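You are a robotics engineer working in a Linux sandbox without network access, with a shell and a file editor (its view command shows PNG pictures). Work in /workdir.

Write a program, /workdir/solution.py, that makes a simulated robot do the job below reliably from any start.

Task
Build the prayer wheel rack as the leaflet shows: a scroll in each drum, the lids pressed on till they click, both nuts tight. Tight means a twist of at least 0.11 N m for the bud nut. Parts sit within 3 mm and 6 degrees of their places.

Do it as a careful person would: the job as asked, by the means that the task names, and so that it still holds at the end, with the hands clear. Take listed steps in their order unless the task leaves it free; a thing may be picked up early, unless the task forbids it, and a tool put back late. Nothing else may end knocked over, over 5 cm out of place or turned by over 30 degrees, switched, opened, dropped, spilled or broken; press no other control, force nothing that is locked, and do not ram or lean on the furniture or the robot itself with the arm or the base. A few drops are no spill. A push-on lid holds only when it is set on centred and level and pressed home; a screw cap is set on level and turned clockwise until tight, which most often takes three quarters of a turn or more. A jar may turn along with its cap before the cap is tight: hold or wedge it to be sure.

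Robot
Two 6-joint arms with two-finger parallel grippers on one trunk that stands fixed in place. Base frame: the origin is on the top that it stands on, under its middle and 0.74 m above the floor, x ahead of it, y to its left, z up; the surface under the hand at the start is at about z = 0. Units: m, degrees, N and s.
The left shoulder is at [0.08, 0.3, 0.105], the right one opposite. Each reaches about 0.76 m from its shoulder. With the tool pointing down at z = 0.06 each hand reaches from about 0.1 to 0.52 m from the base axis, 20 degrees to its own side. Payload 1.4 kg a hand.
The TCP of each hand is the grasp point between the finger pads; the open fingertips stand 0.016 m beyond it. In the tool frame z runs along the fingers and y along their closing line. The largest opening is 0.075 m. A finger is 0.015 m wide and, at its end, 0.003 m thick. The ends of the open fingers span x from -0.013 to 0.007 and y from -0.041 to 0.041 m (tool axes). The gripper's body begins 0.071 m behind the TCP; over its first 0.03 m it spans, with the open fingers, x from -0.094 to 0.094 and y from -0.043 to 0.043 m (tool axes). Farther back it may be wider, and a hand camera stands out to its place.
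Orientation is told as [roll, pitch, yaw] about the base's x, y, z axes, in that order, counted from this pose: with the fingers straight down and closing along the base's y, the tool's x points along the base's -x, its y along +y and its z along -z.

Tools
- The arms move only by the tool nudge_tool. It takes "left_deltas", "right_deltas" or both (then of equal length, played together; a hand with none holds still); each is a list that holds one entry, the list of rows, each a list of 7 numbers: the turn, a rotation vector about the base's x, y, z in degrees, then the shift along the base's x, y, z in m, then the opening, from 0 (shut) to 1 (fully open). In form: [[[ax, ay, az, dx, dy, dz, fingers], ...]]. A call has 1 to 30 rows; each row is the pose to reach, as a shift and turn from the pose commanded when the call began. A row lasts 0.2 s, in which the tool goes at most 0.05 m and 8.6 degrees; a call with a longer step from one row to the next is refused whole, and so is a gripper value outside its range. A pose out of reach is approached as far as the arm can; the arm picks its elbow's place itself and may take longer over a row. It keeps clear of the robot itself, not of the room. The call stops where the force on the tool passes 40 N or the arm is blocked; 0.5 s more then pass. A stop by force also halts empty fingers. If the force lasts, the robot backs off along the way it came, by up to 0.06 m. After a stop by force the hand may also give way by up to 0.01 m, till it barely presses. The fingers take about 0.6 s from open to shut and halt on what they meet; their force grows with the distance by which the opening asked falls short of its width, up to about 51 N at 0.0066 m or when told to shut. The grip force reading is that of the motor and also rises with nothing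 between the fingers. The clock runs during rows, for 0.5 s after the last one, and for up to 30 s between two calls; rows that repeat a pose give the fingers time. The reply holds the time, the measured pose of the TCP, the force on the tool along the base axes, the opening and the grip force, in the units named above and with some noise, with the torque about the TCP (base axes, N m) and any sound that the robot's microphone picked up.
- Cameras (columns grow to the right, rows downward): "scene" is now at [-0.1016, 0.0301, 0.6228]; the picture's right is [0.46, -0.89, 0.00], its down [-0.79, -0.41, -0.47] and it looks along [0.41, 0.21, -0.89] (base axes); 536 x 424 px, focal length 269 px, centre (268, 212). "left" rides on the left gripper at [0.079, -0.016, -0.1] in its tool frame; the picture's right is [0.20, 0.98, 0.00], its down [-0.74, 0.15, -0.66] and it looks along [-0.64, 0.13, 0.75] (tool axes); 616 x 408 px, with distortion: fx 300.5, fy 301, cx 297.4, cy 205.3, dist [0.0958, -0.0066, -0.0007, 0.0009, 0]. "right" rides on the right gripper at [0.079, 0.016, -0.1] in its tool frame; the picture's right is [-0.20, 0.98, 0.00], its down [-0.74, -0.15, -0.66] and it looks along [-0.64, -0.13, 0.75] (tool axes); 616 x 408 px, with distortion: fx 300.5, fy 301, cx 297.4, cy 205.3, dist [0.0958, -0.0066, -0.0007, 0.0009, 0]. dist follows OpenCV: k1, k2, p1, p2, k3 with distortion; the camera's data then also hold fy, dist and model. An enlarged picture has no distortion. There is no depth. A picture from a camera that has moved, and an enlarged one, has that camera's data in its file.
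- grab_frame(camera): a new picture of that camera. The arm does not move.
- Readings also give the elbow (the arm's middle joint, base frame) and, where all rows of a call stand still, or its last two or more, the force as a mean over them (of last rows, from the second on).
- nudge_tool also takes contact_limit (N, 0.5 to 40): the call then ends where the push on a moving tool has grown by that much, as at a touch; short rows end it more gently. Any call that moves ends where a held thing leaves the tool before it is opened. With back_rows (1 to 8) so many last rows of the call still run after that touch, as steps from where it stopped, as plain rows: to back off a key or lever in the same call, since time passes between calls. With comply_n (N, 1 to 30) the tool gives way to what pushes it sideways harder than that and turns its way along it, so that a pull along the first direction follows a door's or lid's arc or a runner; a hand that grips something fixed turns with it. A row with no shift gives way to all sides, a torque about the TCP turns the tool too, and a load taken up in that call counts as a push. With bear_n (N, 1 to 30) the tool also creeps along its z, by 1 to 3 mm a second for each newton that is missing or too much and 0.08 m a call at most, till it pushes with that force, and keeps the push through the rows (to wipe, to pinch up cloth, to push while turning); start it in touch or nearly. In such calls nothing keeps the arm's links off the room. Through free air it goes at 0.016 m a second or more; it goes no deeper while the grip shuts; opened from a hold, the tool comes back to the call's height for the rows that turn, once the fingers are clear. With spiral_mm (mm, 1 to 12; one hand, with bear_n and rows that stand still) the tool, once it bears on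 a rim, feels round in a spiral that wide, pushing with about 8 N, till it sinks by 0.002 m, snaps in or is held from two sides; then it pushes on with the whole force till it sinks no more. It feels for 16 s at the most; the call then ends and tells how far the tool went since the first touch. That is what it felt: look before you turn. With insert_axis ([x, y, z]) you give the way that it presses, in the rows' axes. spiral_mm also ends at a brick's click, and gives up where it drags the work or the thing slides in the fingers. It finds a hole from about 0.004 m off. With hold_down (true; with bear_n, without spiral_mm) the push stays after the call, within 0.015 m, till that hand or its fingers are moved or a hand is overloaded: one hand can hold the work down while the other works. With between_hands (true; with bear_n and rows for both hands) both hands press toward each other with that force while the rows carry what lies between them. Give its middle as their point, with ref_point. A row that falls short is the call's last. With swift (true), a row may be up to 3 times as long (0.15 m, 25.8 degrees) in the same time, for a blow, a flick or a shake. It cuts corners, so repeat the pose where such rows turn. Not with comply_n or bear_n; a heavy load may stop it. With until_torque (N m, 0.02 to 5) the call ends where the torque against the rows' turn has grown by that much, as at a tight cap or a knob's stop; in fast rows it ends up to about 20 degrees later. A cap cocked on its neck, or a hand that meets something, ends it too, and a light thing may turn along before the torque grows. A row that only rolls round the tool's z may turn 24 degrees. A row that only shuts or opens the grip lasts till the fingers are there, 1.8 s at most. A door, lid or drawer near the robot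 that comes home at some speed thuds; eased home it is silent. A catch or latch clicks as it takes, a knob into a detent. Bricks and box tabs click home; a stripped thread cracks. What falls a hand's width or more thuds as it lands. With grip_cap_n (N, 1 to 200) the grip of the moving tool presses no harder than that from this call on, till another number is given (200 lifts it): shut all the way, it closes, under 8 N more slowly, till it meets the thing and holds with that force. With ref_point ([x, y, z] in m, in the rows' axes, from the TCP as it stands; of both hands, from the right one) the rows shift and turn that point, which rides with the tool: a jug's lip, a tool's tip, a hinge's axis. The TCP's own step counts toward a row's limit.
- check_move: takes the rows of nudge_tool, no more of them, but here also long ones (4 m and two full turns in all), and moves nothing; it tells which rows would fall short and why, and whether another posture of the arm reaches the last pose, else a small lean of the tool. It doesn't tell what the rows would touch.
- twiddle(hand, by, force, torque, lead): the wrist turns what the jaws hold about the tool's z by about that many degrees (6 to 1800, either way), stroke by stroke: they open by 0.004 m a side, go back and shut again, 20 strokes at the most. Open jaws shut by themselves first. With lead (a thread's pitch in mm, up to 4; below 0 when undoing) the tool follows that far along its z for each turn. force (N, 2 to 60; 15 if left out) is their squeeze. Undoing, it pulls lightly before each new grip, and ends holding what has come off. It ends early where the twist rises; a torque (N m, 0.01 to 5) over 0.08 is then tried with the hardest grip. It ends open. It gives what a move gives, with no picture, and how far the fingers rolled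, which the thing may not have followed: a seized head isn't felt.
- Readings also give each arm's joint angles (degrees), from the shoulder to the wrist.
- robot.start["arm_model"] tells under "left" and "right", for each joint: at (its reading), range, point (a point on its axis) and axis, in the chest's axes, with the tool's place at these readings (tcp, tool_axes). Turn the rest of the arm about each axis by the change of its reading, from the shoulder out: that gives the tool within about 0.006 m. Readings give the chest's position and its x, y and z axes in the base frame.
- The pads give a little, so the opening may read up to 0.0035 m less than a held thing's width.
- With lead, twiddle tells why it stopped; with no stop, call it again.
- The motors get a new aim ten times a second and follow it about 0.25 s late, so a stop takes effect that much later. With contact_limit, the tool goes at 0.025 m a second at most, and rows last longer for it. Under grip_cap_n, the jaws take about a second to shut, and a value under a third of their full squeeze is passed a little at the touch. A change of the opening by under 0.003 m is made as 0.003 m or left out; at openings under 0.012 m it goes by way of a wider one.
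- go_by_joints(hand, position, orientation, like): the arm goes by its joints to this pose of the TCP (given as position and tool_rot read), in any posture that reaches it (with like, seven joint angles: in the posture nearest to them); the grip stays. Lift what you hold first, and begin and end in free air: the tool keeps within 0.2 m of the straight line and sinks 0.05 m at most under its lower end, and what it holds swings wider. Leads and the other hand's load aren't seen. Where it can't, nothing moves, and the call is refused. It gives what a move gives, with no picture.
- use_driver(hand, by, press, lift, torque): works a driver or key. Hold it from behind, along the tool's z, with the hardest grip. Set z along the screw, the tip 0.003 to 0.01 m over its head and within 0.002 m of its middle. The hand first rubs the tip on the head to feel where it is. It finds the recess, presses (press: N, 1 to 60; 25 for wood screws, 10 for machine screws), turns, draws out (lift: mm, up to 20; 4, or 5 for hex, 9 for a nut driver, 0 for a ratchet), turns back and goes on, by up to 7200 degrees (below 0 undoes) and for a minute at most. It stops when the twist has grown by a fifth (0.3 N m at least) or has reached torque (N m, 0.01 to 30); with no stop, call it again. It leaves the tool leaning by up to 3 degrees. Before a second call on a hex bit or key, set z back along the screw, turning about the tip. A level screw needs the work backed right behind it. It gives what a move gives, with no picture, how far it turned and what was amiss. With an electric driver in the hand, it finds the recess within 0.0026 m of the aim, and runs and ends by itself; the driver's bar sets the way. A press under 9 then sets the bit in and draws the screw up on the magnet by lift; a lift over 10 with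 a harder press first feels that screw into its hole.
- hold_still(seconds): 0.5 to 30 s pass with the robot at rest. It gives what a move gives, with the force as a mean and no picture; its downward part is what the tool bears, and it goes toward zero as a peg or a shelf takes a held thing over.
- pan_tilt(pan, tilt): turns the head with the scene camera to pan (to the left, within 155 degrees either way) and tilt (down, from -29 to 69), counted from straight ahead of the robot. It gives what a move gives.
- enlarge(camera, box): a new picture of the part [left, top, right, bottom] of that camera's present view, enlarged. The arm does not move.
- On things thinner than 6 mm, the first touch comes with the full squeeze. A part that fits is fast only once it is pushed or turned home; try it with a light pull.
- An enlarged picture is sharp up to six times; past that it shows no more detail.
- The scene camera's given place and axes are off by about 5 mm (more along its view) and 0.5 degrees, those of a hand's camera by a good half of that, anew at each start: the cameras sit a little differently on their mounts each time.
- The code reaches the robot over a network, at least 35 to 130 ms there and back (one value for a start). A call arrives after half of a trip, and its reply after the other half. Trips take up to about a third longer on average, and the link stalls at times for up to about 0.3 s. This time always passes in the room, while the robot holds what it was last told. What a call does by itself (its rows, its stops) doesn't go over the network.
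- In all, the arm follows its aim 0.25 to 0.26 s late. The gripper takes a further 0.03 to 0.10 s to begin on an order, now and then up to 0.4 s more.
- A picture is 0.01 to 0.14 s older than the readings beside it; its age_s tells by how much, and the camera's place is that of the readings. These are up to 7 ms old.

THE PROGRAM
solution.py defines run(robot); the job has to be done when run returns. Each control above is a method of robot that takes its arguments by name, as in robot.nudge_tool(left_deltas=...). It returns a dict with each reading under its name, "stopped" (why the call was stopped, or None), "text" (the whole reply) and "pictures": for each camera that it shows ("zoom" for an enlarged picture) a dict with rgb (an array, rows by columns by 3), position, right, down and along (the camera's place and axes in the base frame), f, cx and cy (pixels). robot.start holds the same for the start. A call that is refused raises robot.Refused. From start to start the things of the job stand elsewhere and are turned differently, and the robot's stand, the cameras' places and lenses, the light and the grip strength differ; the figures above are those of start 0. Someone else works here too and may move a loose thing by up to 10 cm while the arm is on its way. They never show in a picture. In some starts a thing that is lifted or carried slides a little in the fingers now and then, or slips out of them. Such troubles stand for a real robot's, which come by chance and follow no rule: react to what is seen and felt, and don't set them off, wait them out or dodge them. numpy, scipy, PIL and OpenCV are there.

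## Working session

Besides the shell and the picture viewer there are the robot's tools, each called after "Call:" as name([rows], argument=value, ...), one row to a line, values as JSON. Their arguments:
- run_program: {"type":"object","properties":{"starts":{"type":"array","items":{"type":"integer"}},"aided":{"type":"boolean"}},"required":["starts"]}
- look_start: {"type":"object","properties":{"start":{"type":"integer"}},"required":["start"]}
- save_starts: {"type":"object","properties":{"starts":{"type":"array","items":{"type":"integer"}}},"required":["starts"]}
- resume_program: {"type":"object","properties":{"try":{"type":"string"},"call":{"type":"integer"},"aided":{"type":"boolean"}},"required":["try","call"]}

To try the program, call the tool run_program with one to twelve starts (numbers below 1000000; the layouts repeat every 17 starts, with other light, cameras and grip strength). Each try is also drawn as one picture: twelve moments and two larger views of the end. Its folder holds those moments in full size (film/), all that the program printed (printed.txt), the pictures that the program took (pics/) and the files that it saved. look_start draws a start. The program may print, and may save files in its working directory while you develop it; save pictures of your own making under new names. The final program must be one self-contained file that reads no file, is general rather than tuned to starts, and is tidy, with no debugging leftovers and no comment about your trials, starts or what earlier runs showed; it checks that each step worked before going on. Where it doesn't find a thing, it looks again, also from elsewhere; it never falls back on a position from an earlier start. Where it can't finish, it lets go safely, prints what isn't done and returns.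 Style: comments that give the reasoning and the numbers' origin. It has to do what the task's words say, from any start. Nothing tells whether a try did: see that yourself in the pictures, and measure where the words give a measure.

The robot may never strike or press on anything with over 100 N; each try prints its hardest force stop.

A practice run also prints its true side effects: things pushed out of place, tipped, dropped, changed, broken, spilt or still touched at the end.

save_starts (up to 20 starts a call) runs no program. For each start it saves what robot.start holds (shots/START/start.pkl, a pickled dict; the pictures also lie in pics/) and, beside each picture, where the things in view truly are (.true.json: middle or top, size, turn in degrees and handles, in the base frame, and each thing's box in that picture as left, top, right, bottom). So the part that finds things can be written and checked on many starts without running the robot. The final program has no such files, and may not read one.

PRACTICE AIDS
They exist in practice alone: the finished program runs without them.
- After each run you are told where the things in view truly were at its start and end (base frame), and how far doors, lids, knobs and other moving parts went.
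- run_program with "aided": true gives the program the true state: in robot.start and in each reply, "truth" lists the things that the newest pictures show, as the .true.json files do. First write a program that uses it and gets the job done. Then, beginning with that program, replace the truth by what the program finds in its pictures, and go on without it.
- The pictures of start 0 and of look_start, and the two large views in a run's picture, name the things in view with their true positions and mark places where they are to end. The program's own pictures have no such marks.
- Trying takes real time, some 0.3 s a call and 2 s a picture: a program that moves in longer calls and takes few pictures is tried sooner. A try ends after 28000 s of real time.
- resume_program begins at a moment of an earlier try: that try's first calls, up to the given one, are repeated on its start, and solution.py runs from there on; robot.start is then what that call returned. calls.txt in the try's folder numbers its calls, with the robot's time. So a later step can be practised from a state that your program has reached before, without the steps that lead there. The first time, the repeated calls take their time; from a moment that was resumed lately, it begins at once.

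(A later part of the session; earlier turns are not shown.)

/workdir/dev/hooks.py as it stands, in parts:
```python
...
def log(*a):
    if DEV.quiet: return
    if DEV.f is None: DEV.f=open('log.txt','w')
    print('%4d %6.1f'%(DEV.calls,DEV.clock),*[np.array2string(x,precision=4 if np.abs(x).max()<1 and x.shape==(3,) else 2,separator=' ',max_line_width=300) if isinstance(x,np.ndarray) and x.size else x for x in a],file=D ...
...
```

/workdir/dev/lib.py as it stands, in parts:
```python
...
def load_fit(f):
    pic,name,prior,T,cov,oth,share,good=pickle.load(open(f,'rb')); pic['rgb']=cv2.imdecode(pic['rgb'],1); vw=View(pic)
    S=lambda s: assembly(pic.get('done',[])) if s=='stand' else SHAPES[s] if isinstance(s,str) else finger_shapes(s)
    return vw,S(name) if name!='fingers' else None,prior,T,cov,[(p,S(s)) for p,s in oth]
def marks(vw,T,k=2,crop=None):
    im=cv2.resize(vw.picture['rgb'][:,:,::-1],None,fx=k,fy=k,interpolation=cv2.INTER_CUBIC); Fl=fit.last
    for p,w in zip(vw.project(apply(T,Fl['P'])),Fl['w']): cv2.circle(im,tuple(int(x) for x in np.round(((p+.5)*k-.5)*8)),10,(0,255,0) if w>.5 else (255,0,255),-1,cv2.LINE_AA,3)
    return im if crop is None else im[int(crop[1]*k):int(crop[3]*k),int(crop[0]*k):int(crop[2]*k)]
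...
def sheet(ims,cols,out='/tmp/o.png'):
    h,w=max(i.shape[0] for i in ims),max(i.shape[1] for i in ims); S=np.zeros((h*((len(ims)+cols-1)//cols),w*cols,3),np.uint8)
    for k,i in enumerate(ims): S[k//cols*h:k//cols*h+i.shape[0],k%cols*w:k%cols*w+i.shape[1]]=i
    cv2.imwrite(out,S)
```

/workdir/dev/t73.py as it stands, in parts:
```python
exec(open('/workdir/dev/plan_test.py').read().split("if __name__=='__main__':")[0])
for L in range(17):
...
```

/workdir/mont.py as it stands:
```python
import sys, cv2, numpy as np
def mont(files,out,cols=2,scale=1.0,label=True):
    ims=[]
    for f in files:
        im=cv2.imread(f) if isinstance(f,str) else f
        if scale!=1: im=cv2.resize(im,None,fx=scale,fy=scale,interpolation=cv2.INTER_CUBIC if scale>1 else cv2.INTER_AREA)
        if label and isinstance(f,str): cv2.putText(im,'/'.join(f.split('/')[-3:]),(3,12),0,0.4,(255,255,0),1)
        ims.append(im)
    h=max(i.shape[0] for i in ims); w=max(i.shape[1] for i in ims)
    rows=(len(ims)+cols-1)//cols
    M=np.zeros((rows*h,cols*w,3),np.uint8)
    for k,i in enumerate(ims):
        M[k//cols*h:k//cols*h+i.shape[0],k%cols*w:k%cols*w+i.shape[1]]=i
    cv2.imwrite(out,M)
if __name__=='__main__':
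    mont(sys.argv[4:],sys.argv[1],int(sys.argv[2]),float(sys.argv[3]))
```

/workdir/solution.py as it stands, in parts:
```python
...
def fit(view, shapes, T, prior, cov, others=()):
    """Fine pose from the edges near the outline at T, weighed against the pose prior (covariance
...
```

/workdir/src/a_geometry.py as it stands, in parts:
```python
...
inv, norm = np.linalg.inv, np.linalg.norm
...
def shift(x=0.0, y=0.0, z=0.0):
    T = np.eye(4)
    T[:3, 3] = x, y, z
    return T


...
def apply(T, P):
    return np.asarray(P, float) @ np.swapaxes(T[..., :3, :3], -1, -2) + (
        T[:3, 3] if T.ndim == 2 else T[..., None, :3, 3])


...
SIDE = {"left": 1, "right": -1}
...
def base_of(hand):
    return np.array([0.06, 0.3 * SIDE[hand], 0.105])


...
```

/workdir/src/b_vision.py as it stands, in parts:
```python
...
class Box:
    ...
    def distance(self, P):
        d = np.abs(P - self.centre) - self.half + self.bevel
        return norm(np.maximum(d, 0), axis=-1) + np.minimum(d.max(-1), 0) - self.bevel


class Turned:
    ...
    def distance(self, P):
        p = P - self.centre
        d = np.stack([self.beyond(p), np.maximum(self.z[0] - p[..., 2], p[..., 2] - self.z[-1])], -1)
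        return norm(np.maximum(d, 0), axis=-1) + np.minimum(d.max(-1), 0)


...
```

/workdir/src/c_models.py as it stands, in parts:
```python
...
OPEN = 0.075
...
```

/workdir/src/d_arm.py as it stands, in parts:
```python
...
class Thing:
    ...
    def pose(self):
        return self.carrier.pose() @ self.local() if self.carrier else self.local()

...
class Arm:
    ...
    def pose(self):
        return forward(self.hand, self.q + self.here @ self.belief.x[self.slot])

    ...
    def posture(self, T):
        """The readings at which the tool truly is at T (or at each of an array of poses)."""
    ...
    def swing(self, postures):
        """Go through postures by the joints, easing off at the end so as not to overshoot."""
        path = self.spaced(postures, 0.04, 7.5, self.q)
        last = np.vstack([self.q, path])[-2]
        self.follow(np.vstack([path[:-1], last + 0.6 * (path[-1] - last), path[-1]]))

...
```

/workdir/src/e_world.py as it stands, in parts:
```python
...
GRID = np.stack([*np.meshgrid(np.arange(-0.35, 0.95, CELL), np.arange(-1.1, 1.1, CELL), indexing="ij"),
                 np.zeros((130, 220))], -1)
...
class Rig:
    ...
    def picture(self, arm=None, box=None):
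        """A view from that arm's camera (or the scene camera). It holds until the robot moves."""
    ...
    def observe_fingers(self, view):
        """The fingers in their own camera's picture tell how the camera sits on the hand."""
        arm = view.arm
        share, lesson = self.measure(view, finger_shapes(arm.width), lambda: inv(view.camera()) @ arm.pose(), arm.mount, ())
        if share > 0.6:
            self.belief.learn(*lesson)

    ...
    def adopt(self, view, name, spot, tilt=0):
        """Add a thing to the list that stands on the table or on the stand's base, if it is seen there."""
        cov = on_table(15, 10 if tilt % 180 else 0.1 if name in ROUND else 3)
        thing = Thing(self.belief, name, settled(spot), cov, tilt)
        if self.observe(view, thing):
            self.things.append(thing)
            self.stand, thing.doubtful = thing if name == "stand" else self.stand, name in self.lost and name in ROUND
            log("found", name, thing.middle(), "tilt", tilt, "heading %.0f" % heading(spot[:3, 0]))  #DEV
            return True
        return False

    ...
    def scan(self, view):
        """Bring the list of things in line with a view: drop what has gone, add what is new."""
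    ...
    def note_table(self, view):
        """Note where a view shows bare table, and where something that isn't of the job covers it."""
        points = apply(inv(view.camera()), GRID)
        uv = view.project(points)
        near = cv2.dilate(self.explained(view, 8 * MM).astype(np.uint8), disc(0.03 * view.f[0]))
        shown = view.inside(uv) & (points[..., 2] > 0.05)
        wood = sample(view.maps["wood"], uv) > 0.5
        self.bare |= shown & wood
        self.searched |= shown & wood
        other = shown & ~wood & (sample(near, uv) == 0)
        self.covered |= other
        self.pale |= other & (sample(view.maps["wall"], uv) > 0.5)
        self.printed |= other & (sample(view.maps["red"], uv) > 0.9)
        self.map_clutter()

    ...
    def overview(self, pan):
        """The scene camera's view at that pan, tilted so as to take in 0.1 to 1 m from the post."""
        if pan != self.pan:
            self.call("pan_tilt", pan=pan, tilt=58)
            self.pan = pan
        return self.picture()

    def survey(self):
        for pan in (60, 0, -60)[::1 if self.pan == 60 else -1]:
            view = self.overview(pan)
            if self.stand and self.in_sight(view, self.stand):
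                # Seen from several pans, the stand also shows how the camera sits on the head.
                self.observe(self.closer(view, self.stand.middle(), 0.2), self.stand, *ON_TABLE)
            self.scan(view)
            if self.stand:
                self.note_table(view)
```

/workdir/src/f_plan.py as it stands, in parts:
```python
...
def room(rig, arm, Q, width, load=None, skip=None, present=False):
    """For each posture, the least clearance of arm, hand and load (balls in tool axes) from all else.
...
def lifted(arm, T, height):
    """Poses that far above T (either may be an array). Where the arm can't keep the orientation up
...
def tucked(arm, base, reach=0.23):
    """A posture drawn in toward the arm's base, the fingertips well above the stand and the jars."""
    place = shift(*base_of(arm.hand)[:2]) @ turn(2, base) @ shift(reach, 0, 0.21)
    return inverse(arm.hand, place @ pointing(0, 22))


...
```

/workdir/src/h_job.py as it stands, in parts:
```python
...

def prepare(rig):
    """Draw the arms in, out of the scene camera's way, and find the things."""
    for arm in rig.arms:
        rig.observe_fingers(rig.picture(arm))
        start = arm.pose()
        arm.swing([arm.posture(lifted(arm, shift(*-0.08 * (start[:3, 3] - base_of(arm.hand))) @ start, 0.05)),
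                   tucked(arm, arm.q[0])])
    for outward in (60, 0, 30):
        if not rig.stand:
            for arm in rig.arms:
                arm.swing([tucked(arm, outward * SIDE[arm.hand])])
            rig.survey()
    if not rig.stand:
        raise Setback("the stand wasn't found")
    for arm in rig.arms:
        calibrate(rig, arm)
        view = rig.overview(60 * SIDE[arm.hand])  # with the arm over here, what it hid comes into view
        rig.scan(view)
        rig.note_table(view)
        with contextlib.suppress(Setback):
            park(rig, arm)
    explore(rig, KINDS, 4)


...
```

View /tmp/o.png

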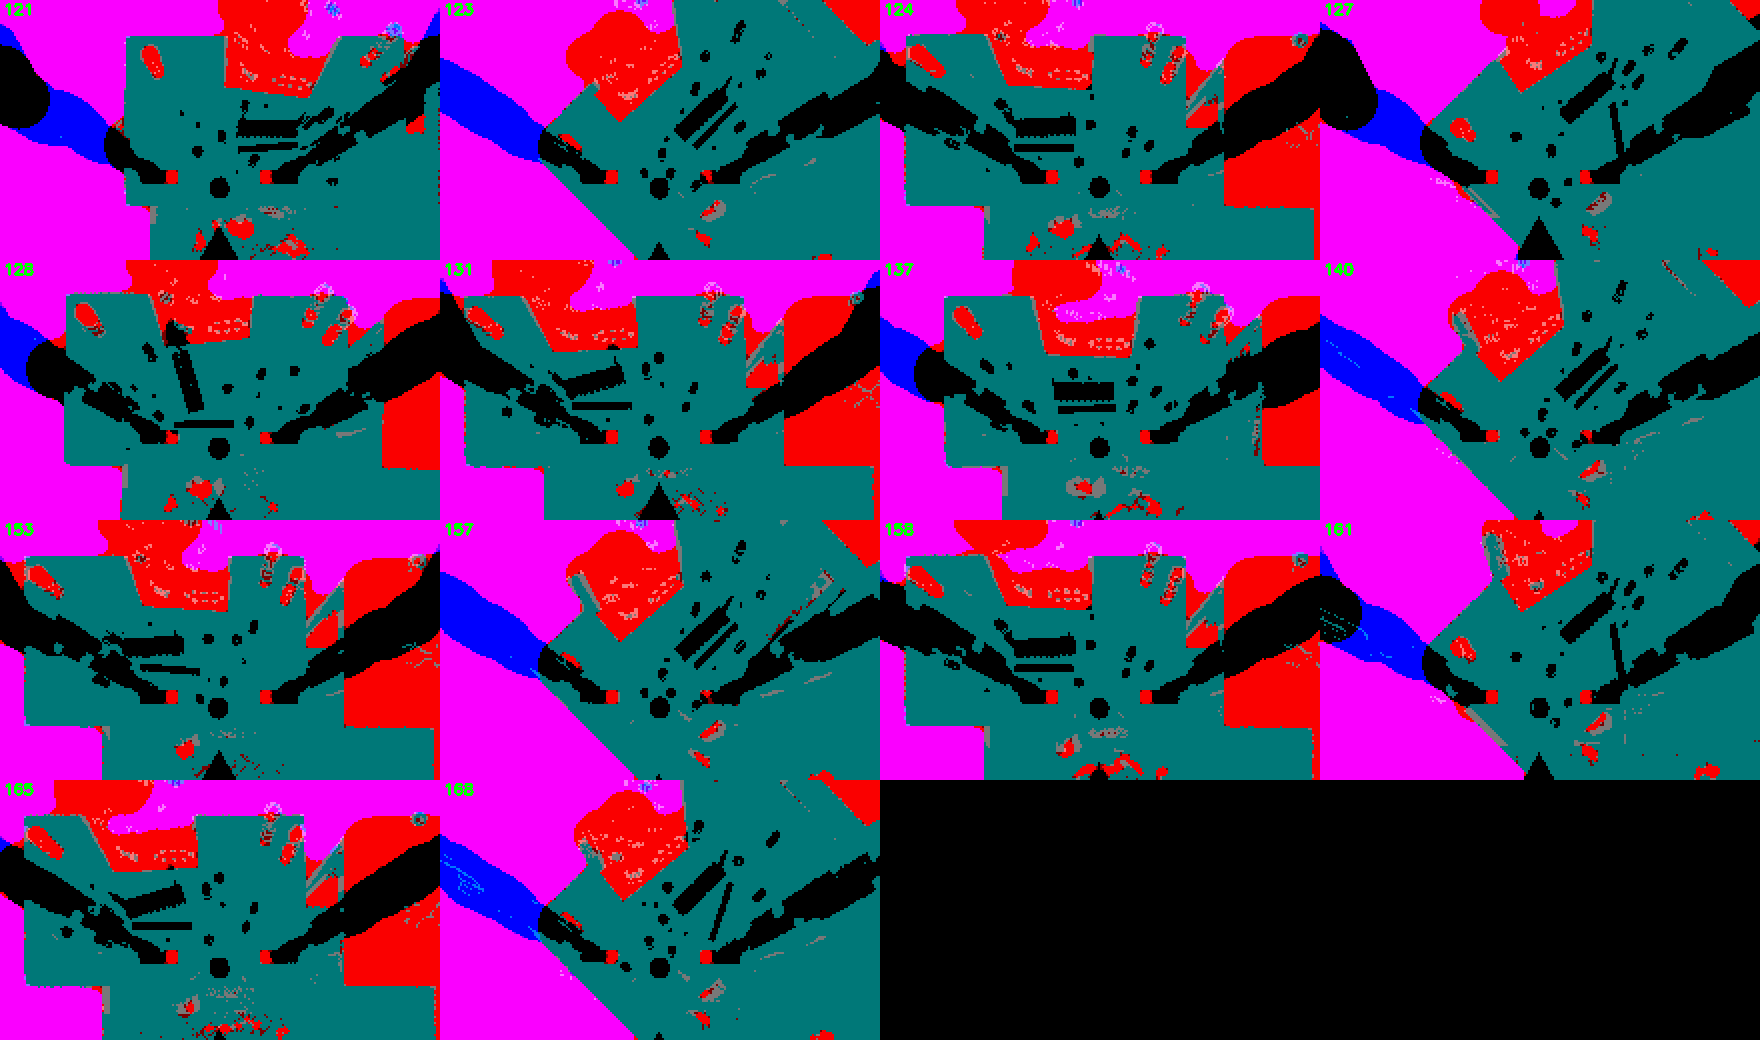

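```bash
cd /workdir; cat > /tmp/e.py <<'EOF'
import sys; sys.path.insert(0,'/workdir/dev'); from ed import *
sub('e_world','''        self.covered |= other
''','''        self.covered |= other & bool(self.stand)  # until it is found, the stand would pass for clutter
''')
sub('e_world','''            self.scan(view)
            if self.stand:
                self.note_table(view)''','''            self.scan(view)
            self.note_table(view)''')
sub('e_world','''            log("found", name''','''            if name not in self.lost:  # it may have passed for clutter, with the table that it hides
                self.covered &= thing.shapes[0].distance(apply(inv(thing.pose()), GRID)) > 0.07
            log("found", name''')
cut('h_job','def prepare(rig):','    if not rig.stand:\n        raise','''def prepare(rig):
    """Draw the arms in, turn them out of the scene camera's way as far as walls allow, and find the things."""
    for arm in rig.arms[::-1]:
        rig.observe_fingers(rig.picture(arm))
        start = arm.pose()
        with contextlib.suppress(Setback):
            arm.swing([arm.posture(lifted(arm, shift(*-0.08 * (start[:3, 3] - base_of(arm.hand))) @ start, 0.05)),
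                       tucked(arm, arm.q[0])])
        rig.note_table(rig.overview(60 * SIDE[arm.hand]))
    for outward in (60, 0, 30):
        if not rig.stand:
            for arm in rig.arms:
                Q = np.array([tucked(arm, angle * SIDE[arm.hand]) for angle in np.linspace(outward, 0, 5)])
                with contextlib.suppress(Setback):
                    arm.swing([Q[np.minimum(room(rig, arm, Q, OPEN), 0.015).argmax()]])
            rig.survey()
''')
EOF
python /tmp/e.py; sed -n '/^def prepare/,/^def advance/p' src/h_job.py; ./sg 028_start157 370 560 "align|follow|SETBACK|PLAN|grip|SHORT|held|fit drum" | cut -c1-210
```

```text
def prepare(rig):
    """Draw the arms in, turn them out of the scene camera's way as far as walls allow, and find the things."""
    for arm in rig.arms[::-1]:
        rig.observe_fingers(rig.picture(arm))
        start = arm.pose()
        with contextlib.suppress(Setback):
            arm.swing([arm.posture(lifted(arm, shift(*-0.08 * (start[:3, 3] - base_of(arm.hand))) @ start, 0.05)),
                       tucked(arm, arm.q[0])])
        rig.note_table(rig.overview(60 * SIDE[arm.hand]))
    for outward in (60, 0, 30):
        if not rig.stand:
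            for arm in rig.arms:
                Q = np.array([tucked(arm, angle * SIDE[arm.hand]) for angle in np.linspace(outward, 0, 5)])
                with contextlib.suppress(Setback):
                    arm.swing([Q[np.minimum(room(rig, arm, Q, OPEN), 0.015).argmax()]])
            rig.survey()
    if not rig.stand:
        raise Setback("the stand wasn't found")
    for arm in rig.arms:
        calibrate(rig, arm)
        view = rig.overview(60 * SIDE[arm.hand])  # with the arm over here, what it hid comes into view
        rig.scan(view)
        rig.note_table(view)
        with contextlib.suppress(Setback):
            park(rig, arm)
    explore(rig, KINDS, 4)


def advance(rig, kind, setbacks):
 371 311.2 fit drum left OK share 0.60 n 80 maha 3.1 d [0.17 -0.03 0.01 0.94 -0.31 -0.75] sd [0.4981 0.2624 0.2689] f 300 swell 0.02
 371 311.2 fit drum left OK share 0.60 n 80 maha 2.0 d [0.27 -0.03 0.01 1.68 -0.01 -1.12] sd [0.66 0.3689 0.3573] f 300 swell 0.04
 372 311.2 fit drum left OK share 0.65 n 82 maha 0.9 d [0.16 0.04 0. 0.28 0.25 -0.22] sd [0.2898 0.1504 0.1528] f 672 swell -0.00
 372 311.2 SEATED drum 76 True [75.62 0.24 34.33]
 372 311.2 ERR drum view -0.2 lat -0.3 up -0.8 dist 143 | z -0.6 true [311. -150. 59.]
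 374 314.2 follow left miss [0.1 -0.63 0.96 -0.73 -0. -0.1 ] mm [0.76 0.71 1.1 ] way [0. 1. -1. 1. 0. 0.] 
 374 314.2 PLAN drum [0.7501 -0.3812 0. ] right grasp 11 facing -6 lean 0 cost 5.85 None
 377 321.7 follow left miss [0.1 -0.02 -0.02 0.23 0.5 0.1 ] mm [-2.02 0.05 -0.05] way [1. -1. 1. 1. 1. 1.] 
 380 327.0 follow right miss [0.43 -1.98 3.97 -2.7 -1.11 -0.32] mm [-1.18 2.33 1.63] way [1. 1. -1. -1. -1. -1.] 
 381 327.0 fit drum right OK share 0.71 n 140 maha 2.8 d [-0.35 -0.27 0.17 0.72 1.16 6.93] sd [0.5311 0.1924 0.1295] f 300 swell -0.88
 381 327.0 fit drum right OK share 0.70 n 140 maha 0.2 d [-0.02 0.04 0. -0.18 0.02 0.03] sd [0.3869 0.1456 0.0972] f 300 swell -0.82
 383 329.0 follow right miss [-0.05 -1.42 3.95 -3.1 -0.51 -0.33] mm [-0.3 -1.81 -3.39] way [-1. 1. -1. 1. 1. 1.] 
 384 329.0 fit drum right OK share 0.52 n 162 maha 4.5 d [0.17 0.02 -0.21 0.87 -2.05 -1.03] sd [0.4069 0.1332 0.0934] f 300 swell 0.27
 384 329.0 fit drum right OK share 0.54 n 167 maha 2.5 d [0.2 0.08 -0.07 3.19 -3.51 -1.11] sd [0.3759 0.1357 0.0887] f 300 swell -0.08
 384 329.0 fit drum right OK share 0.54 n 167 maha 1.1 d [0.21 0.08 -0.37 3.23 -3.54 -1.13] sd [0.3772 0.1351 0.0888] f 300 swell -0.06
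 385 329.0 fit drum right OK share 0.45 n 165 maha 3.4 d [0.14 0.1 0. 0.31 0.07 -0.15] sd [0.2273 0.0764 0.0507] f 623 swell -0.28
 385 329.0 align drum 0 off 0.97 [0.36 0.76 0.44 3.22 -0.65 2.09]
 387 331.5 follow right miss [0.18 -1.42 2.59 -3.65 -0.68 -0.18] mm [4.97 -0.2 8.49] way [-1. 1. -1. -1. 1. 0.] 
 388 331.5 fit drum right OK share 0.44 n 130 maha 9.3 d [0.03 -0.37 0.02 1.34 -1.1 3.57] sd [0.3443 0.1374 0.0758] f 300 swell -0.08
 388 331.5 fit drum right OK share 0.45 n 130 maha 5.2 d [-0.11 -0.35 0.03 1.9 -1.67 3.31] sd [0.3777 0.1436 0.0851] f 300 swell -0.13
 388 331.5 fit drum right OK share 0.45 n 130 maha 5.0 d [-0.11 -0.35 0.25 1.91 -1.7 3.3 ] sd [0.3793 0.1445 0.0856] f 300 swell -0.13
 389 331.5 fit drum right BAD share 0.35 n 130 maha 9.3 d [-0.04 0.04 0.03 0.22 -0.03 0.41] sd [0.2118 0.0875 0.0556] f 619 swell -0.10
 389 331.5 align drum 0 off 3.23 [0.49 2.09 0.52 -2.61 -1.12 -5.48]
 391 334.1 follow right miss [0.3 -0.69 3.56 -2.98 -0.24 -0.18] mm [-0.2 3.14 -9.32] way [-1. 1. 1. -1. 1. 1.] 
 392 334.1 fit drum right OK share 0.45 n 136 maha 5.3 d [0.02 0.2 -0. 0.11 -0.17 -2.34] sd [0.3984 0.1472 0.0749] f 300 swell -0.11
 392 334.1 fit drum right OK share 0.48 n 136 maha 3.6 d [0.04 0.25 0. 0.66 -0.34 -2.42] sd [0.4601 0.1553 0.0772] f 300 swell 0.13
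 392 334.1 fit drum right OK share 0.48 n 136 maha 3.5 d [0.04 0.26 -0.04 0.87 -0.34 -2.44] sd [0.461 0.1565 0.0766] f 300 swell 0.18
 393 334.1 fit drum right BAD share 0.40 n 136 maha 1.7 d [-0.04 0.12 0. -0.13 -0.03 0.14] sd [0.2277 0.0909 0.0557] f 670 swell 0.11
 393 334.1 align drum 1 off 3.98 [0.02 0.38 -0.01 1.79 -3.57 7.08]
 395 336.6 follow right miss [0.02 -1.13 3.64 -2.76 -0.15 -0.18] mm [-0.86 0.03 -5.44] way [-1. 1. 1. -1. 1. 1.] 
 396 336.6 fit drum right OK share 0.49 n 136 maha 0.5 d [0.07 0.08 -0.03 -0.01 -0.38 -0.29] sd [0.3667 0.1367 0.0758] f 300 swell 0.05
 396 336.6 fit drum right OK share 0.49 n 136 maha 0.3 d [0.03 0.13 -0.01 0.19 -0.47 -0.34] sd [0.4494 0.1474 0.0808] f 300 swell 0.14
 396 336.6 fit drum right OK share 0.49 n 136 maha 0.3 d [0.05 0.12 -0.1 0.19 -0.45 -0.33] sd [0.4511 0.1474 0.0808] f 300 swell 0.16
 397 336.6 fit drum right BAD share 0.40 n 136 maha 0.8 d [-0.03 0.08 -0.01 -0.02 -0.08 0.08] sd [0.2218 0.086 0.0574] f 665 swell 0.01
 397 336.6 align drum 2 off 2.88 [0.02 0.37 0.18 2.35 -0.58 5.31]
 399 339.1 follow right miss [0.06 -1.28 4.33 -3. -0.2 -0.14] mm [-1.94 0.53 -8.1 ] way [-1. 1. 1. -1. 1. 1.] 
 400 339.1 fit drum right OK share 0.47 n 136 maha 1.0 d [-0.1 0.02 -0. 0.17 0.04 0.47] sd [0.3527 0.1329 0.0777] f 300 swell 0.09
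 400 339.1 fit drum right OK share 0.47 n 136 maha 0.9 d [-0.09 0.01 0. 0.13 0.07 0.49] sd [0.473 0.153 0.0795] f 300 swell 0.13
 400 339.1 fit drum right OK share 0.47 n 136 maha 1.0 d [-0.1 0.01 0.43 0.11 0.06 0.48] sd [0.4796 0.1556 0.0798] f 300 swell 0.10
 401 339.1 fit drum right OK share 0.45 n 136 maha 1.2 d [-0.03 0.08 -0.01 -0.14 -0.07 0.11] sd [0.2185 0.0809 0.0542] f 679 swell 0.05
 401 339.1 align drum 3 off 4.80 [-0.15 0.08 0.16 3.69 -0.62 8.97]
 403 341.6 follow right miss [0.02 -1.19 4.53 -2.97 0.13 -0.13] mm [-2.62 1.03 -10.69] way [-1. 1. 1. -1. 1. 1.] 
 404 341.6 fit drum right OK share 0.49 n 136 maha 1.1 d [0. 0.12 -0.02 -0.15 -0.11 -1.08] sd [0.3753 0.1341 0.0731] f 300 swell -0.03
 404 341.6 fit drum right OK share 0.52 n 136 maha 0.9 d [-0. 0.13 -0. 0.22 -0.16 -1.12] sd [0.4736 0.1466 0.0742] f 300 swell 0.11
 404 341.6 fit drum right OK share 0.51 n 136 maha 0.9 d [-0. 0.12 0.14 0.23 -0.15 -1.12] sd [0.4756 0.1491 0.0743] f 300 swell 0.14
 405 341.6 fit drum right OK share 0.45 n 136 maha 1.7 d [0.02 0.09 -0.01 -0.19 -0.08 0.13] sd [0.2209 0.0797 0.0502] f 684 swell 0.02
 405 341.6 align drum 4 off 5.47 [-0.19 -0.11 -0.09 4.16 -1.43 10.18]
 407 344.1 follow right miss [0.04 -1.27 4.62 -3.18 0.14 -0.13] mm [-2.08 1.18 -9.74] way [-1. 1. 1. -1. 1. 1.] 
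 408 344.1 fit drum right OK share 0.49 n 136 maha 1.8 d [0. -0.03 -0. 0.3 0.39 0.17] sd [0.362 0.1264 0.0722] f 300 swell -0.07
 408 344.1 fit drum right OK share 0.49 n 136 maha 0.1 d [0.02 -0. -0.01 0.48 0.5 0.15] sd [0.4891 0.1458 0.074 ] f 300 swell 0.04
 408 344.1 fit drum right OK share 0.49 n 136 maha 0.0 d [0.01 0.01 -0.17 0.49 0.5 0.14] sd [0.4868 0.1444 0.0737] f 300 swell 0.01
 409 344.1 fit drum right BAD share 0.34 n 136 maha 6.1 d [0.02 0.07 -0.01 -0.03 -0.13 0.33] sd [0.2266 0.081 0.055 ] f 684 swell -0.05
 409 344.1 align drum 5 off 5.53 [-0.19 -0.14 -0.09 4.21 -1.01 10.32]
 411 346.6 follow right miss [-0. -1.23 4.44 -2.92 -0.13 -0.1 ] mm [-2.52 -0.06 -9.74] way [-1. 1. 1. -1. 1. 1.] 
 411 346.6 SETBACK the right hand doesn't come to rest at the drum 
 413 350.1 follow right miss [-0.01 -1.12 0.47 -0.62 0.16 0.13] mm [-0.66 0.26 11.62] way [0. -1. 1. -1. 0. 0.] 
 414 350.9 TEXT go_by_joints 
 417 356.6 follow right miss [0.2 0.08 -0.72 0.33 0.7 0.3 ] mm [2.55 0.79 2.98] way [-1. -1. 1. 1. 1. 1.] 
 425 361.3 PLAN drum [0.7509 -0.3815 0. ] right grasp 11 facing -12 lean 0 cost 8.47 None
 428 368.2 follow right miss [-0.11 0.27 -0.15 0.48 -0.25 0.61] mm [-1.45 -2.43 -3.55] way [1. 1. -1. -1. -1. -1.] 
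 429 368.2 fit drum right OK share 0.68 n 143 maha 4.4 d [-0.37 -0.51 0.21 -0.65 2.13 5.04] sd [0.5136 0.206 0.1297] f 300 swell -0.81
 429 368.2 fit drum right OK share 0.68 n 143 maha 0.2 d [-0.04 0.01 0.02 -0.16 -0.01 0.03] sd [0.3762 0.157 0.0979] f 300 swell -0.76
 431 370.1 follow right miss [-0.25 0.53 -0.47 0.19 1.05 0.42] mm [0.28 -0.35 -3.38] way [1. 1. -1. 1. 1. -1.] 
 432 370.1 fit drum right OK share 0.47 n 163 maha 2.5 d [0.03 0.08 0.04 -1.23 0.48 -0.53] sd [0.3404 0.1482 0.0846] f 300 swell -0.04
 432 370.1 fit drum right OK share 0.47 n 164 maha 0.3 d [0.01 0.01 0.02 -1.54 0.6 -0.51] sd [0.3452 0.1541 0.0841] f 300 swell 0.03
 432 370.1 fit drum right OK share 0.47 n 163 maha 0.2 d [-0.01 -0. 0.36 -1.59 0.62 -0.51] sd [0.354 0.1582 0.0843] f 300 swell -0.11
 433 370.1 fit drum right OK share 0.44 n 162 maha 10.7 d [0.15 -0.03 0.07 -0.46 0.16 -0.34] sd [0.191 0.0868 0.0484] f 606 swell -0.14
 433 370.1 align drum 0 off 0.77 [-0.04 -0.19 -0.75 -2.18 0.79 2.16]
 435 372.6 follow right miss [-0.22 0.19 -0.28 0.71 0.04 0.49] mm [-1.89 -2.75 -2.25] way [1. -1. 1. -1. -1. -1.] 
 436 372.6 fit drum right OK share 0.47 n 132 maha 1.5 d [-0.06 -0.14 -0.1 0.42 -1.03 0.28] sd [0.4338 0.1719 0.0834] f 300 swell 0.03
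 436 372.6 fit drum right OK share 0.47 n 132 maha 0.3 d [-0.01 -0.13 -0. 0.51 -1.15 0.26] sd [0.4829 0.1832 0.0958] f 300 swell -0.03
 436 372.6 fit drum right OK share 0.49 n 130 maha 0.8 d [-0. 0.21 0. 5.16 -2.64 -1.44] sd [0.4384 0.178 0.0842] f 300 swell 0.04
 437 372.6 fit drum right BAD share 0.42 n 130 maha 2.8 d [0.01 0.05 -0.01 -0.09 -0.02 -0.25] sd [0.2217 0.0963 0.0549] f 658 swell 0.03
 437 372.6 align drum 0 off 1.83 [0.29 -0.83 -0.17 2.06 1.77 2.54]
 439 375.4 follow right miss [-0.25 0.02 0.48 -0.05 -0.31 0.48] mm [-1.81 -4.15 -3.62] way [1. 1. 1. -1. -1. -1.] 
 440 375.4 fit drum right OK share 0.49 n 132 maha 1.4 d [0.01 0.07 0.01 -0.25 0.1 -1.3 ] sd [0.3902 0.1572 0.0811] f 300 swell -0.03
 440 375.4 fit drum right OK share 0.49 n 132 maha 1.3 d [0.01 0.09 0.01 -0.14 0.07 -1.32] sd [0.4654 0.1746 0.0924] f 300 swell -0.10
 440 375.4 fit drum right OK share 0.49 n 132 maha 1.3 d [0.01 0.09 0.25 -0.16 0.07 -1.32] sd [0.4675 0.1769 0.0928] f 300 swell -0.19
 441 375.4 fit drum right OK share 0.44 n 132 maha 0.2 d [-0.03 -0. -0.01 0.04 -0. 0.06] sd [0.2119 0.0919 0.0542] f 652 swell -0.05
 441 375.4 align drum 1 off 2.48 [0.51 -0.47 0.27 1.74 4.31 2.48]
 443 378.3 follow right miss [0.04 -0.02 0.83 -0.24 0. 0.07] mm [-1.65 0.54 -5.21] way [1. 1. 1. -1. -1. -1.] 
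 444 378.3 fit drum right OK share 0.50 n 134 maha 0.4 d [-0.08 -0.03 0.06 0.04 0.56 -0.12] sd [0.3367 0.1529 0.0749] f 300 swell 0.08
 444 378.3 fit drum right OK share 0.50 n 134 maha 0.2 d [-0.08 -0.03 0.01 0.08 0.6 -0.12] sd [0.4768 0.188 0.0853] f 300 swell -0.07
 444 378.3 fit drum right OK share 0.50 n 134 maha 0.2 d [-0.09 -0.03 0.28 0.07 0.57 -0.12] sd [0.4816 0.1898 0.0858] f 300 swell 0.05
 445 378.3 fit drum right OK share 0.45 n 134 maha 0.2 d [0.05 0.03 -0. -0.05 0.07 -0.03] sd [0.2045 0.0979 0.0504] f 663 swell 0.11
 445 378.3 align drum 2 off 2.77 [-0.02 -0.58 -0.03 1.78 0.03 5.27]
 447 381.2 follow right miss [-0.02 1.12 0.02 0.04 -0.08 0.15] mm [-1.61 -0.42 -13.28] way [1. 1. 1. -1. -1. -1.] 
 448 381.2 fit drum right OK share 0.46 n 134 maha 0.6 d [0.02 -0.17 -0.01 0.4 -0.05 0.91] sd [0.3861 0.1723 0.0719] f 300 swell 0.12
 448 381.2 fit drum right OK share 0.47 n 134 maha 1.7 d [0.1 0.04 -0. 4.49 -1.36 -0.13] sd [0.4966 0.2026 0.0739] f 300 swell -0.05
 448 381.2 fit drum right OK share 0.46 n 134 maha 0.2 d [0.07 0.06 -0.22 4.64 -1.45 -0.16] sd [0.5158 0.2078 0.0753] f 300 swell 0.00
 449 381.2 fit drum right BAD share 0.42 n 134 maha 0.4 d [0.03 -0.05 -0. -0.07 0.08 0.07] sd [0.2184 0.1062 0.0489] f 680 swell 0.06
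 449 381.2 align drum 3 off 7.39 [0.09 -1.38 -0. 1.78 0.36 14.62]
 451 384.2 follow right miss [-0.11 0.41 0.54 -0.2 0.3 -0.01] mm [-1.43 -0.29 -8.14] way [1. 1. 1. -1. -1. -1.] 
 452 384.2 fit drum right OK share 0.48 n 136 maha 1.7 d [-0.07 0.06 -0.06 -0.39 -0.7 -1.39] sd [0.3994 0.1676 0.0782] f 300 swell 0.11
 452 384.2 fit drum right OK share 0.48 n 136 maha 1.5 d [-0.06 0.07 0. -0.34 -0.74 -1.4 ] sd [0.4976 0.1936 0.0876] f 300 swell 0.10
 452 384.2 fit drum right OK share 0.48 n 136 maha 1.4 d [-0.05 0.06 0.34 -0.34 -0.73 -1.4 ] sd [0.5001 0.1961 0.0879] f 300 swell -0.03
 453 384.2 fit drum right OK share 0.44 n 136 maha 0.3 d [-0.03 0.02 0.01 -0.07 0.08 0.04] sd [0.2171 0.1002 0.051 ] f 665 swell 0.08
 453 384.2 align drum 4 off 3.57 [-0.33 -0.63 -0.19 1.08 -0.26 7.02]
 455 387.1 follow right miss [0.02 -0.07 0.82 -0.28 -0.03 0.11] mm [-1.49 0.2 -4.45] way [1. 1. 1. -1. -1. -1.] 
 456 387.1 fit drum right OK share 0.49 n 134 maha 0.2 d [0.07 -0.05 -0.05 0.1 -0.27 0.02] sd [0.3768 0.1654 0.0765] f 300 swell 0.07
 456 387.1 fit drum right OK share 0.49 n 134 maha 0.2 d [0.08 -0.05 -0.01 0.18 -0.3 0.01] sd [0.4999 0.1961 0.089 ] f 300 swell 0.08
 456 387.1 fit drum right OK share 0.49 n 134 maha 0.2 d [0.08 -0.05 0.28 0.18 -0.31 0.01] sd [0.5037 0.1993 0.0895] f 300 swell 0.13
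 457 387.1 fit drum right OK share 0.44 n 134 maha 0.7 d [0.04 0.06 0. -0.13 0.16 -0.06] sd [0.2123 0.1019 0.0513] f 665 swell 0.12
 457 387.1 align drum 5 off 2.45 [0.18 -0.48 -0.1 1.6 -0.45 4.63]
 459 390.0 follow right miss [-0.04 -0.09 -0.42 0.45 0.02 -0.19] mm [-0.08 -0.33 2.75] way [1. 1. 1. -1. -1. -1.] 
 459 390.0 SETBACK the right hand doesn't come to rest at the drum 
 461 393.1 follow right miss [0.12 -0.41 -0.71 1.07 -0.46 0.36] mm [-1.81 0.04 6.66] way [0. -1. 1. -1. -1. 1.] 
 462 393.9 TEXT go_by_joints 
 465 399.4 follow right miss [-0.3 -0.12 -0.22 -0.07 0.8 0.5 ] mm [0.95 -0.18 1.58] way [-1. -1. 1. 1. 1. 1.] 
 473 403.7 PLAN drum [0.7492 -0.3828 0. ] right grasp 11 facing 12 lean 0 cost 9.70 None
 476 410.5 follow right miss [-0.01 0.03 -1.42 0.8 0.66 0.04] mm [0.82 1.52 8.14] way [1. 1. -1. -1. 1. 1.] 
 477 410.5 fit drum right OK share 0.67 n 74 maha 0.5 d [-0.03 0.05 0.14 0.94 2.31 -0.12] sd [1.87 0.18 0.42] f 300 swell -0.69
 477 410.5 fit drum right OK share 0.67 n 74 maha 0.0 d [0.03 0.04 -0.01 0.22 0.01 -0.05] sd [1.71 0.15 0.38] f 300 swell -0.68
 479 412.8 follow right miss [0.02 -0.24 -0.6 0.44 -0.12 0.33] mm [0.53 -0.43 5.79] way [1. 1. -1. 1. -1. 1.] 
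 480 412.8 fit drum right OK share 0.46 n 138 maha 1.1 d [0.16 0.16 0.08 -0.61 1.31 -1.37] sd [0.6094 0.1285 0.0926] f 300 swell 0.02
 480 412.8 fit drum right OK share 0.47 n 138 maha 1.0 d [0.24 0.14 -0.01 -1.1 1.21 -1.32] sd [0.6343 0.1315 0.0928] f 300 swell 0.03
 480 412.8 fit drum right OK share 0.46 n 137 maha 0.5 d [0.02 0.19 -0.25 -2.39 0.72 -1.16] sd [0.6241 0.1354 0.0928] f 300 swell -0.02
 481 412.8 fit drum right OK share 0.48 n 139 maha 6.6 d [-0.05 0.2 -0.02 0. 0.01 -0.34] sd [0.3046 0.0659 0.0511] f 564 swell -0.18
 481 412.8 align drum 0 off 1.62 [0.51 0.78 -0.01 -0.9 1.57 -7.62]
 483 415.6 follow right miss [-0.07 -0.19 1.09 -0.63 -0.21 0.28] mm [-0.9 -1.45 -4.06] way [1. 1. 1. -1. -1. 1.] 
 484 415.6 fit drum right OK share 0.50 n 132 maha 5.3 d [-0.09 -0.3 -0.08 1.44 -0.98 1.83] sd [0.3382 0.1072 0.0881] f 300 swell -0.01
 484 415.6 fit drum right OK share 0.49 n 132 maha 2.0 d [0.03 -0.18 -0. 1.91 -0.93 1.69] sd [0.3725 0.1142 0.098 ] f 300 swell 0.15
 484 415.6 fit drum right OK share 0.49 n 132 maha 1.9 d [0.04 -0.18 -0.35 1.92 -0.9 1.68] sd [0.3728 0.1117 0.0983] f 300 swell 0.16
 485 415.6 fit drum right BAD share 0.35 n 132 maha 4.5 d [-0.14 -0.08 0.01 0.18 -0.2 0.23] sd [0.2219 0.0592 0.062 ] f 619 swell 0.03
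 485 415.6 align drum 1 off 1.38 [0.21 -0.53 0.04 2.4 0.5 6.12]
 487 418.6 follow right miss [0.07 -0.24 -0.32 0.04 -0.06 0.07] mm [0.97 0.52 5.04] way [1. 1. 1. -1. -1. 1.] 
 488 418.6 fit drum right OK share 0.47 n 118 maha 2.5 d [-0.19 -0.18 0.15 0.41 1.09 1.19] sd [0.4608 0.1098 0.0918] f 300 swell 0.02
 488 418.6 fit drum right OK share 0.45 n 137 maha 1.9 d [0.09 0.19 -0. -1.62 0.84 -1.75] sd [0.6341 0.135 0.0915] f 300 swell 0.01
 488 418.6 fit drum right OK share 0.46 n 136 maha 1.8 d [0.13 0.24 -0.22 -1.38 0.96 -1.7 ] sd [0.6367 0.1314 0.093 ] f 300 swell 0.01
 489 418.6 fit drum right BAD share 0.41 n 119 maha 2.3 d [-0.02 -0.14 0.02 -0.08 -0.02 0.2 ] sd [0.2922 0.0653 0.0546] f 574 swell 0.12
 489 418.6 align drum 2 off 0.88 [0. 0.35 0.09 -0.86 0.75 -4.1 ]
 491 421.3 follow right miss [-0.11 0.3 -1.1 0.44 -0.03 0.27] mm [0.98 -1.83 3.16] way [0. 1. -1. 1. -1. 1.] 
 492 421.3 fit drum right OK share 0.45 n 130 maha 6.6 d [-0.08 -0.43 -0.17 3.29 -0.99 3.03] sd [0.4141 0.1267 0.0941] f 300 swell -0.05
 492 421.3 fit drum right OK share 0.46 n 130 maha 2.5 d [-0.08 -0.2 -0.04 3.99 -0.91 2.76] sd [0.4233 0.1249 0.0959] f 300 swell 0.05
 492 421.3 fit drum right OK share 0.46 n 130 maha 1.8 d [-0.07 -0.16 -0.45 4.07 -0.87 2.72] sd [0.4262 0.1261 0.0962] f 300 swell 0.04
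 493 421.3 fit drum right OK share 0.43 n 130 maha 0.7 d [-0.06 0.1 -0.06 0.15 -0.05 -0.01] sd [0.2218 0.0715 0.0602] f 647 swell 0.03
 493 421.3 align drum 0 off 0.86 [0.18 0.1 -0.23 0.9 1.17 -1.04]
 494 424.0 grip drum 0.0508
 496 426.1 follow right miss [0.11 -0.5 -0.42 -0.37 0.38 0.04] mm [1.7 2.13 10.43] way [0. -1. -1. 1. 1. -1.] 
 497 426.1 fit drum right OK share 0.44 n 122 maha 4.7 d [0.16 0.56 -0.01 -0.85 0.38 -2.31] sd [0.4646 0.1486 0.1447] f 300 swell 0.22
 497 426.1 fit drum right OK share 0.43 n 125 maha 0.9 d [0.41 2.15 0. -2.15 0.16 -2.64] sd [0.5203 0.1599 0.1528] f 300 swell -0.01
 497 426.1 fit drum right OK share 0.43 n 124 maha 0.3 d [0.91 2.32 -0. -2.56 0.38 -2.59] sd [0.5246 0.1671 0.1595] f 300 swell 0.11
 498 426.1 fit drum right OK share 0.44 n 122 maha 1.4 d [-0.01 -0.03 0.01 -0.25 -0.16 0.03] sd [0.2331 0.0808 0.0736] f 641 swell 0.01
 498 426.1 held drum [0.13 0.54 -0.01 0.09 0.19 -3.29]
 498 426.1 put_on drum 0 facing 21 drop 0.0 cost 0.24
 501 431.2 follow right miss [-0.2 -0.22 -0.8 0.25 0.26 0.16] mm [1.17 -0.24 6.38] way [1. -1. 1. 1. -1. -1.] 
 502 431.2 fit drum right BAD share 0.35 n 121 maha 1.6 d [0.08 0.37 -0. -0.08 0.16 -0.1 ] sd [0.2638 0.1228 0.108 ] f 300 swell 0.05
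 502 431.2 fit drum right OK share 0.43 n 126 maha 0.5 d [0.14 3.44 -0. -1.1 -0.16 -1.01] sd [0.5256 0.1593 0.1602] f 300 swell 0.04
 502 431.2 fit drum right OK share 0.42 n 129 maha 0.1 d [0.12 3.82 -0. -1.24 -0.25 -1.12] sd [0.5273 0.1654 0.1493] f 300 swell 0.05
 502 431.2 SETBACK the drum isn't seen in the fingers 
 504 433.2 follow right miss [0.4 -0.29 -0.12 -0.4 -0.6 -0.1 ] mm [0.88 0.75 3.37] way [0. 1. -1. 1. 0. 0.] 
 505 434.1 TEXT go_by_joints 
 508 438.3 follow right miss [-0.2 -0.02 -0.12 -0.17 0. 0.2 ] mm [-0.35 -1.32 0.79] way [-1. 1. -1. 1. -1. -1.] 
 516 442.8 put_on drum 0 facing 24 drop 0.0 cost 1.77
 519 448.4 follow right miss [0.04 0.07 -0.34 0.72 0.47 0.07] mm [-1.65 1.39 1.39] way [1. -1. 1. -1. 1. 1.] 
 520 448.4 fit drum right BAD share 0.42 n 121 maha 2.7 d [-0. 0.31 -0.01 0.02 0.29 0.02] sd [0.2607 0.1068 0.1058] f 300 swell 0.10
 520 448.4 fit drum right OK share 0.46 n 121 maha 0.6 d [0.61 0.74 0. 0.13 0.66 -0.18] sd [0.5207 0.1502 0.159 ] f 300 swell -0.04
 520 448.4 fit drum right OK share 0.46 n 122 maha 0.3 d [0.73 1.01 0. -0.03 0.67 -0.26] sd [0.5259 0.1502 0.1596] f 300 swell 0.01
 520 448.4 SETBACK the drum isn't seen in the fingers 
 522 450.7 follow right miss [0.1 0.18 -0.15 -0.23 0.1 0.1 ] mm [1.33 0.6 0.47] way [0. 1. -1. 1. 0. 0.] 
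 523 451.5 TEXT go_by_joints 
 526 456.5 follow right miss [-0. -0.02 0.28 -0.37 -0.2 -0. ] mm [-0.12 -0.96 -1.03] way [-1. -1. -1. 1. -1. -1.] 
 537 468.7 follow right miss [-0.09 0.02 -0.14 0.48 0.13 -0.41] mm [-0.1495 -0.7321 -0.6113] way [-1. 1. 1. -1. -1. -1.] 
 538 468.7 fit drum right BAD share 0.37 n 121 maha 2.2 d [0.03 0.3 -0.01 -0.03 0.25 0.03] sd [0.264 0.1135 0.1123] f 300 swell 0.12
 538 468.7 fit drum right OK share 0.53 n 128 maha 1.9 d [-0.1 3.25 0.01 -1.8 -1.17 -0.66] sd [0.4973 0.156 0.1381] f 300 swell 0.11
 538 468.7 fit drum right OK share 0.53 n 128 maha 0.7 d [-0.18 3.22 0.01 -1.73 -1.24 -0.67] sd [0.4995 0.1576 0.1382] f 300 swell 0.12
 540 471.2 follow right miss [-0.19 -0.19 -0.15 0.47 0.04 -0.11] mm [1.18 -0.71 1. ] way [0. 1. 1. -1. -1. 1.] 
 542 472.9 follow right miss [0.21 -0.45 -0.33 -0.41 -0.26 -0.01] mm [-0.11 3.71 6.75] way [1. 1. 1. -1. 0. 0.] 
 545 475.8 follow right miss [-0.1 -0.16 0.07 -0.16 0.1 0. ] mm [0.52 0.05 1.25] way [0. -1. -1. 1. 0. 0.] 
 546 475.8 fit drum right OK share 0.67 n 95 maha 1.0 d [0.18 -0.32 -0.1 1.59 -0.34 2.57] sd [0.8305 0.1714 0.2564] f 300 swell -0.86
 546 475.8 fit drum right OK share 0.67 n 95 maha 0.0 d [0.04 -0.01 -0.01 0.09 0.02 -0.02] sd [0.6169 0.1338 0.1936] f 300 swell -0.85
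 546 475.8 PLAN drum [0.1504 0.1545 0. ] right grasp 6 facing 36 lean 0 cost 0.71 None
 549 478.8 follow left miss [0.3 0.28 -0.32 0.03 -0.2 0. ] mm [0.41 1.3 0.51] way [-1. 1. -1. -1. -1. -1.] 
 552 481.8 follow right miss [-0.22 -0.31 0.33 -0.36 0.52 -0.09] mm [0.19 0.04 1.08] way [-1. 1. -1. 1. 1. 1.] 
 553 481.8 fit drum right OK share 0.58 n 169 maha 7.3 d [0.52 0.11 -0.12 -6.02 -0.57 1.69] sd [0.412 0.2519 0.3299] f 300 swell 0.00
 553 481.8 fit drum right OK share 0.58 n 169 maha 3.8 d [0.52 -0.02 -0.03 -5.91 -0.56 1.7 ] sd [0.4144 0.2539 0.33 ] f 300 swell -0.01
 553 481.8 fit drum right OK share 0.58 n 169 maha 2.1 d [0.54 -0.06 -0.14 -5.87 -0.55 1.71] sd [0.4151 0.2551 0.33 ] f 300 swell -0.03
 554 481.8 fit drum right OK share 0.71 n 171 maha 9.1 d [0.2 -0.31 0.12 0.42 -0.03 0.35] sd [0.1866 0.111 0.1398] f 676 swell 0.15
 556 484.3 follow right miss [-0.03 0.27 -0.03 0.27 0.22 0.16] mm [-0.63 -0.95 -1.97] way [-1. -1. 1. -1. 1. 1.] 
 557 484.3 fit drum right OK share 0.56 n 216 maha 1.5 d [0.04 -0.17 0.1 -0.43 0.63 -0.22] sd [0.2739 0.1625 0.2069] f 300 swell -0.36
 557 484.3 fit drum right OK share 0.57 n 216 maha 1.1 d [0.04 -0.23 0.04 -0.44 0.6 -0.17] sd [0.2748 0.1647 0.2118] f 300 swell -0.38
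 557 484.3 fit drum right OK share 0.57 n 216 maha 1.0 d [0.04 -0.23 -0.63 -0.44 0.6 -0.17] sd [0.2749 0.1668 0.2134] f 300 swell -0.37
 558 484.3 fit drum right OK share 0.62 n 216 maha 13.5 d [0.17 0.03 -0.02 -1. -0.26 0.66] sd [0.1082 0.0691 0.0798] f 713 swell 0.18
 558 484.3 align drum 0 off 0.54 [0.59 -0.13 -0.12 0.07 -0.08 2.5 ]
 560 486.9 follow right miss [-0.08 0.31 -0.53 0.44 0.19 0.22] mm [0.3885 0.5824 0.1697] way [0. 1. 1. -1. 0. 0.] 
```

```bash
cd /workdir/dev; cat > /tmp/t.py <<'EOF'
import sys; sys.path.insert(0,'/workdir/dev')
from lib import *
ims=[]
for n in ('0404','0502','0520','0538'):
    f=sorted(glob.glob(f'/workdir/runs/028_start157/fits/{n}_drum*.pkl'))[0]
    vw,S,prior,T,cov,oth=load_fit(f); T2,c,sh,cnt=fit(vw,S,T,prior,cov,oth); print(n,sh,cnt)
    ims.append(marks(vw,T2,k=3,crop=(150,130,450,380)))
sheet(ims,2)
EOF
OMP_NUM_THREADS=1 python /tmp/t.py
```

```text
0404 0.5003480364311431 136
0502 0.35363193004893256 121
0520 0.4134168660136744 121
0538 0.37307887938332224 121
```

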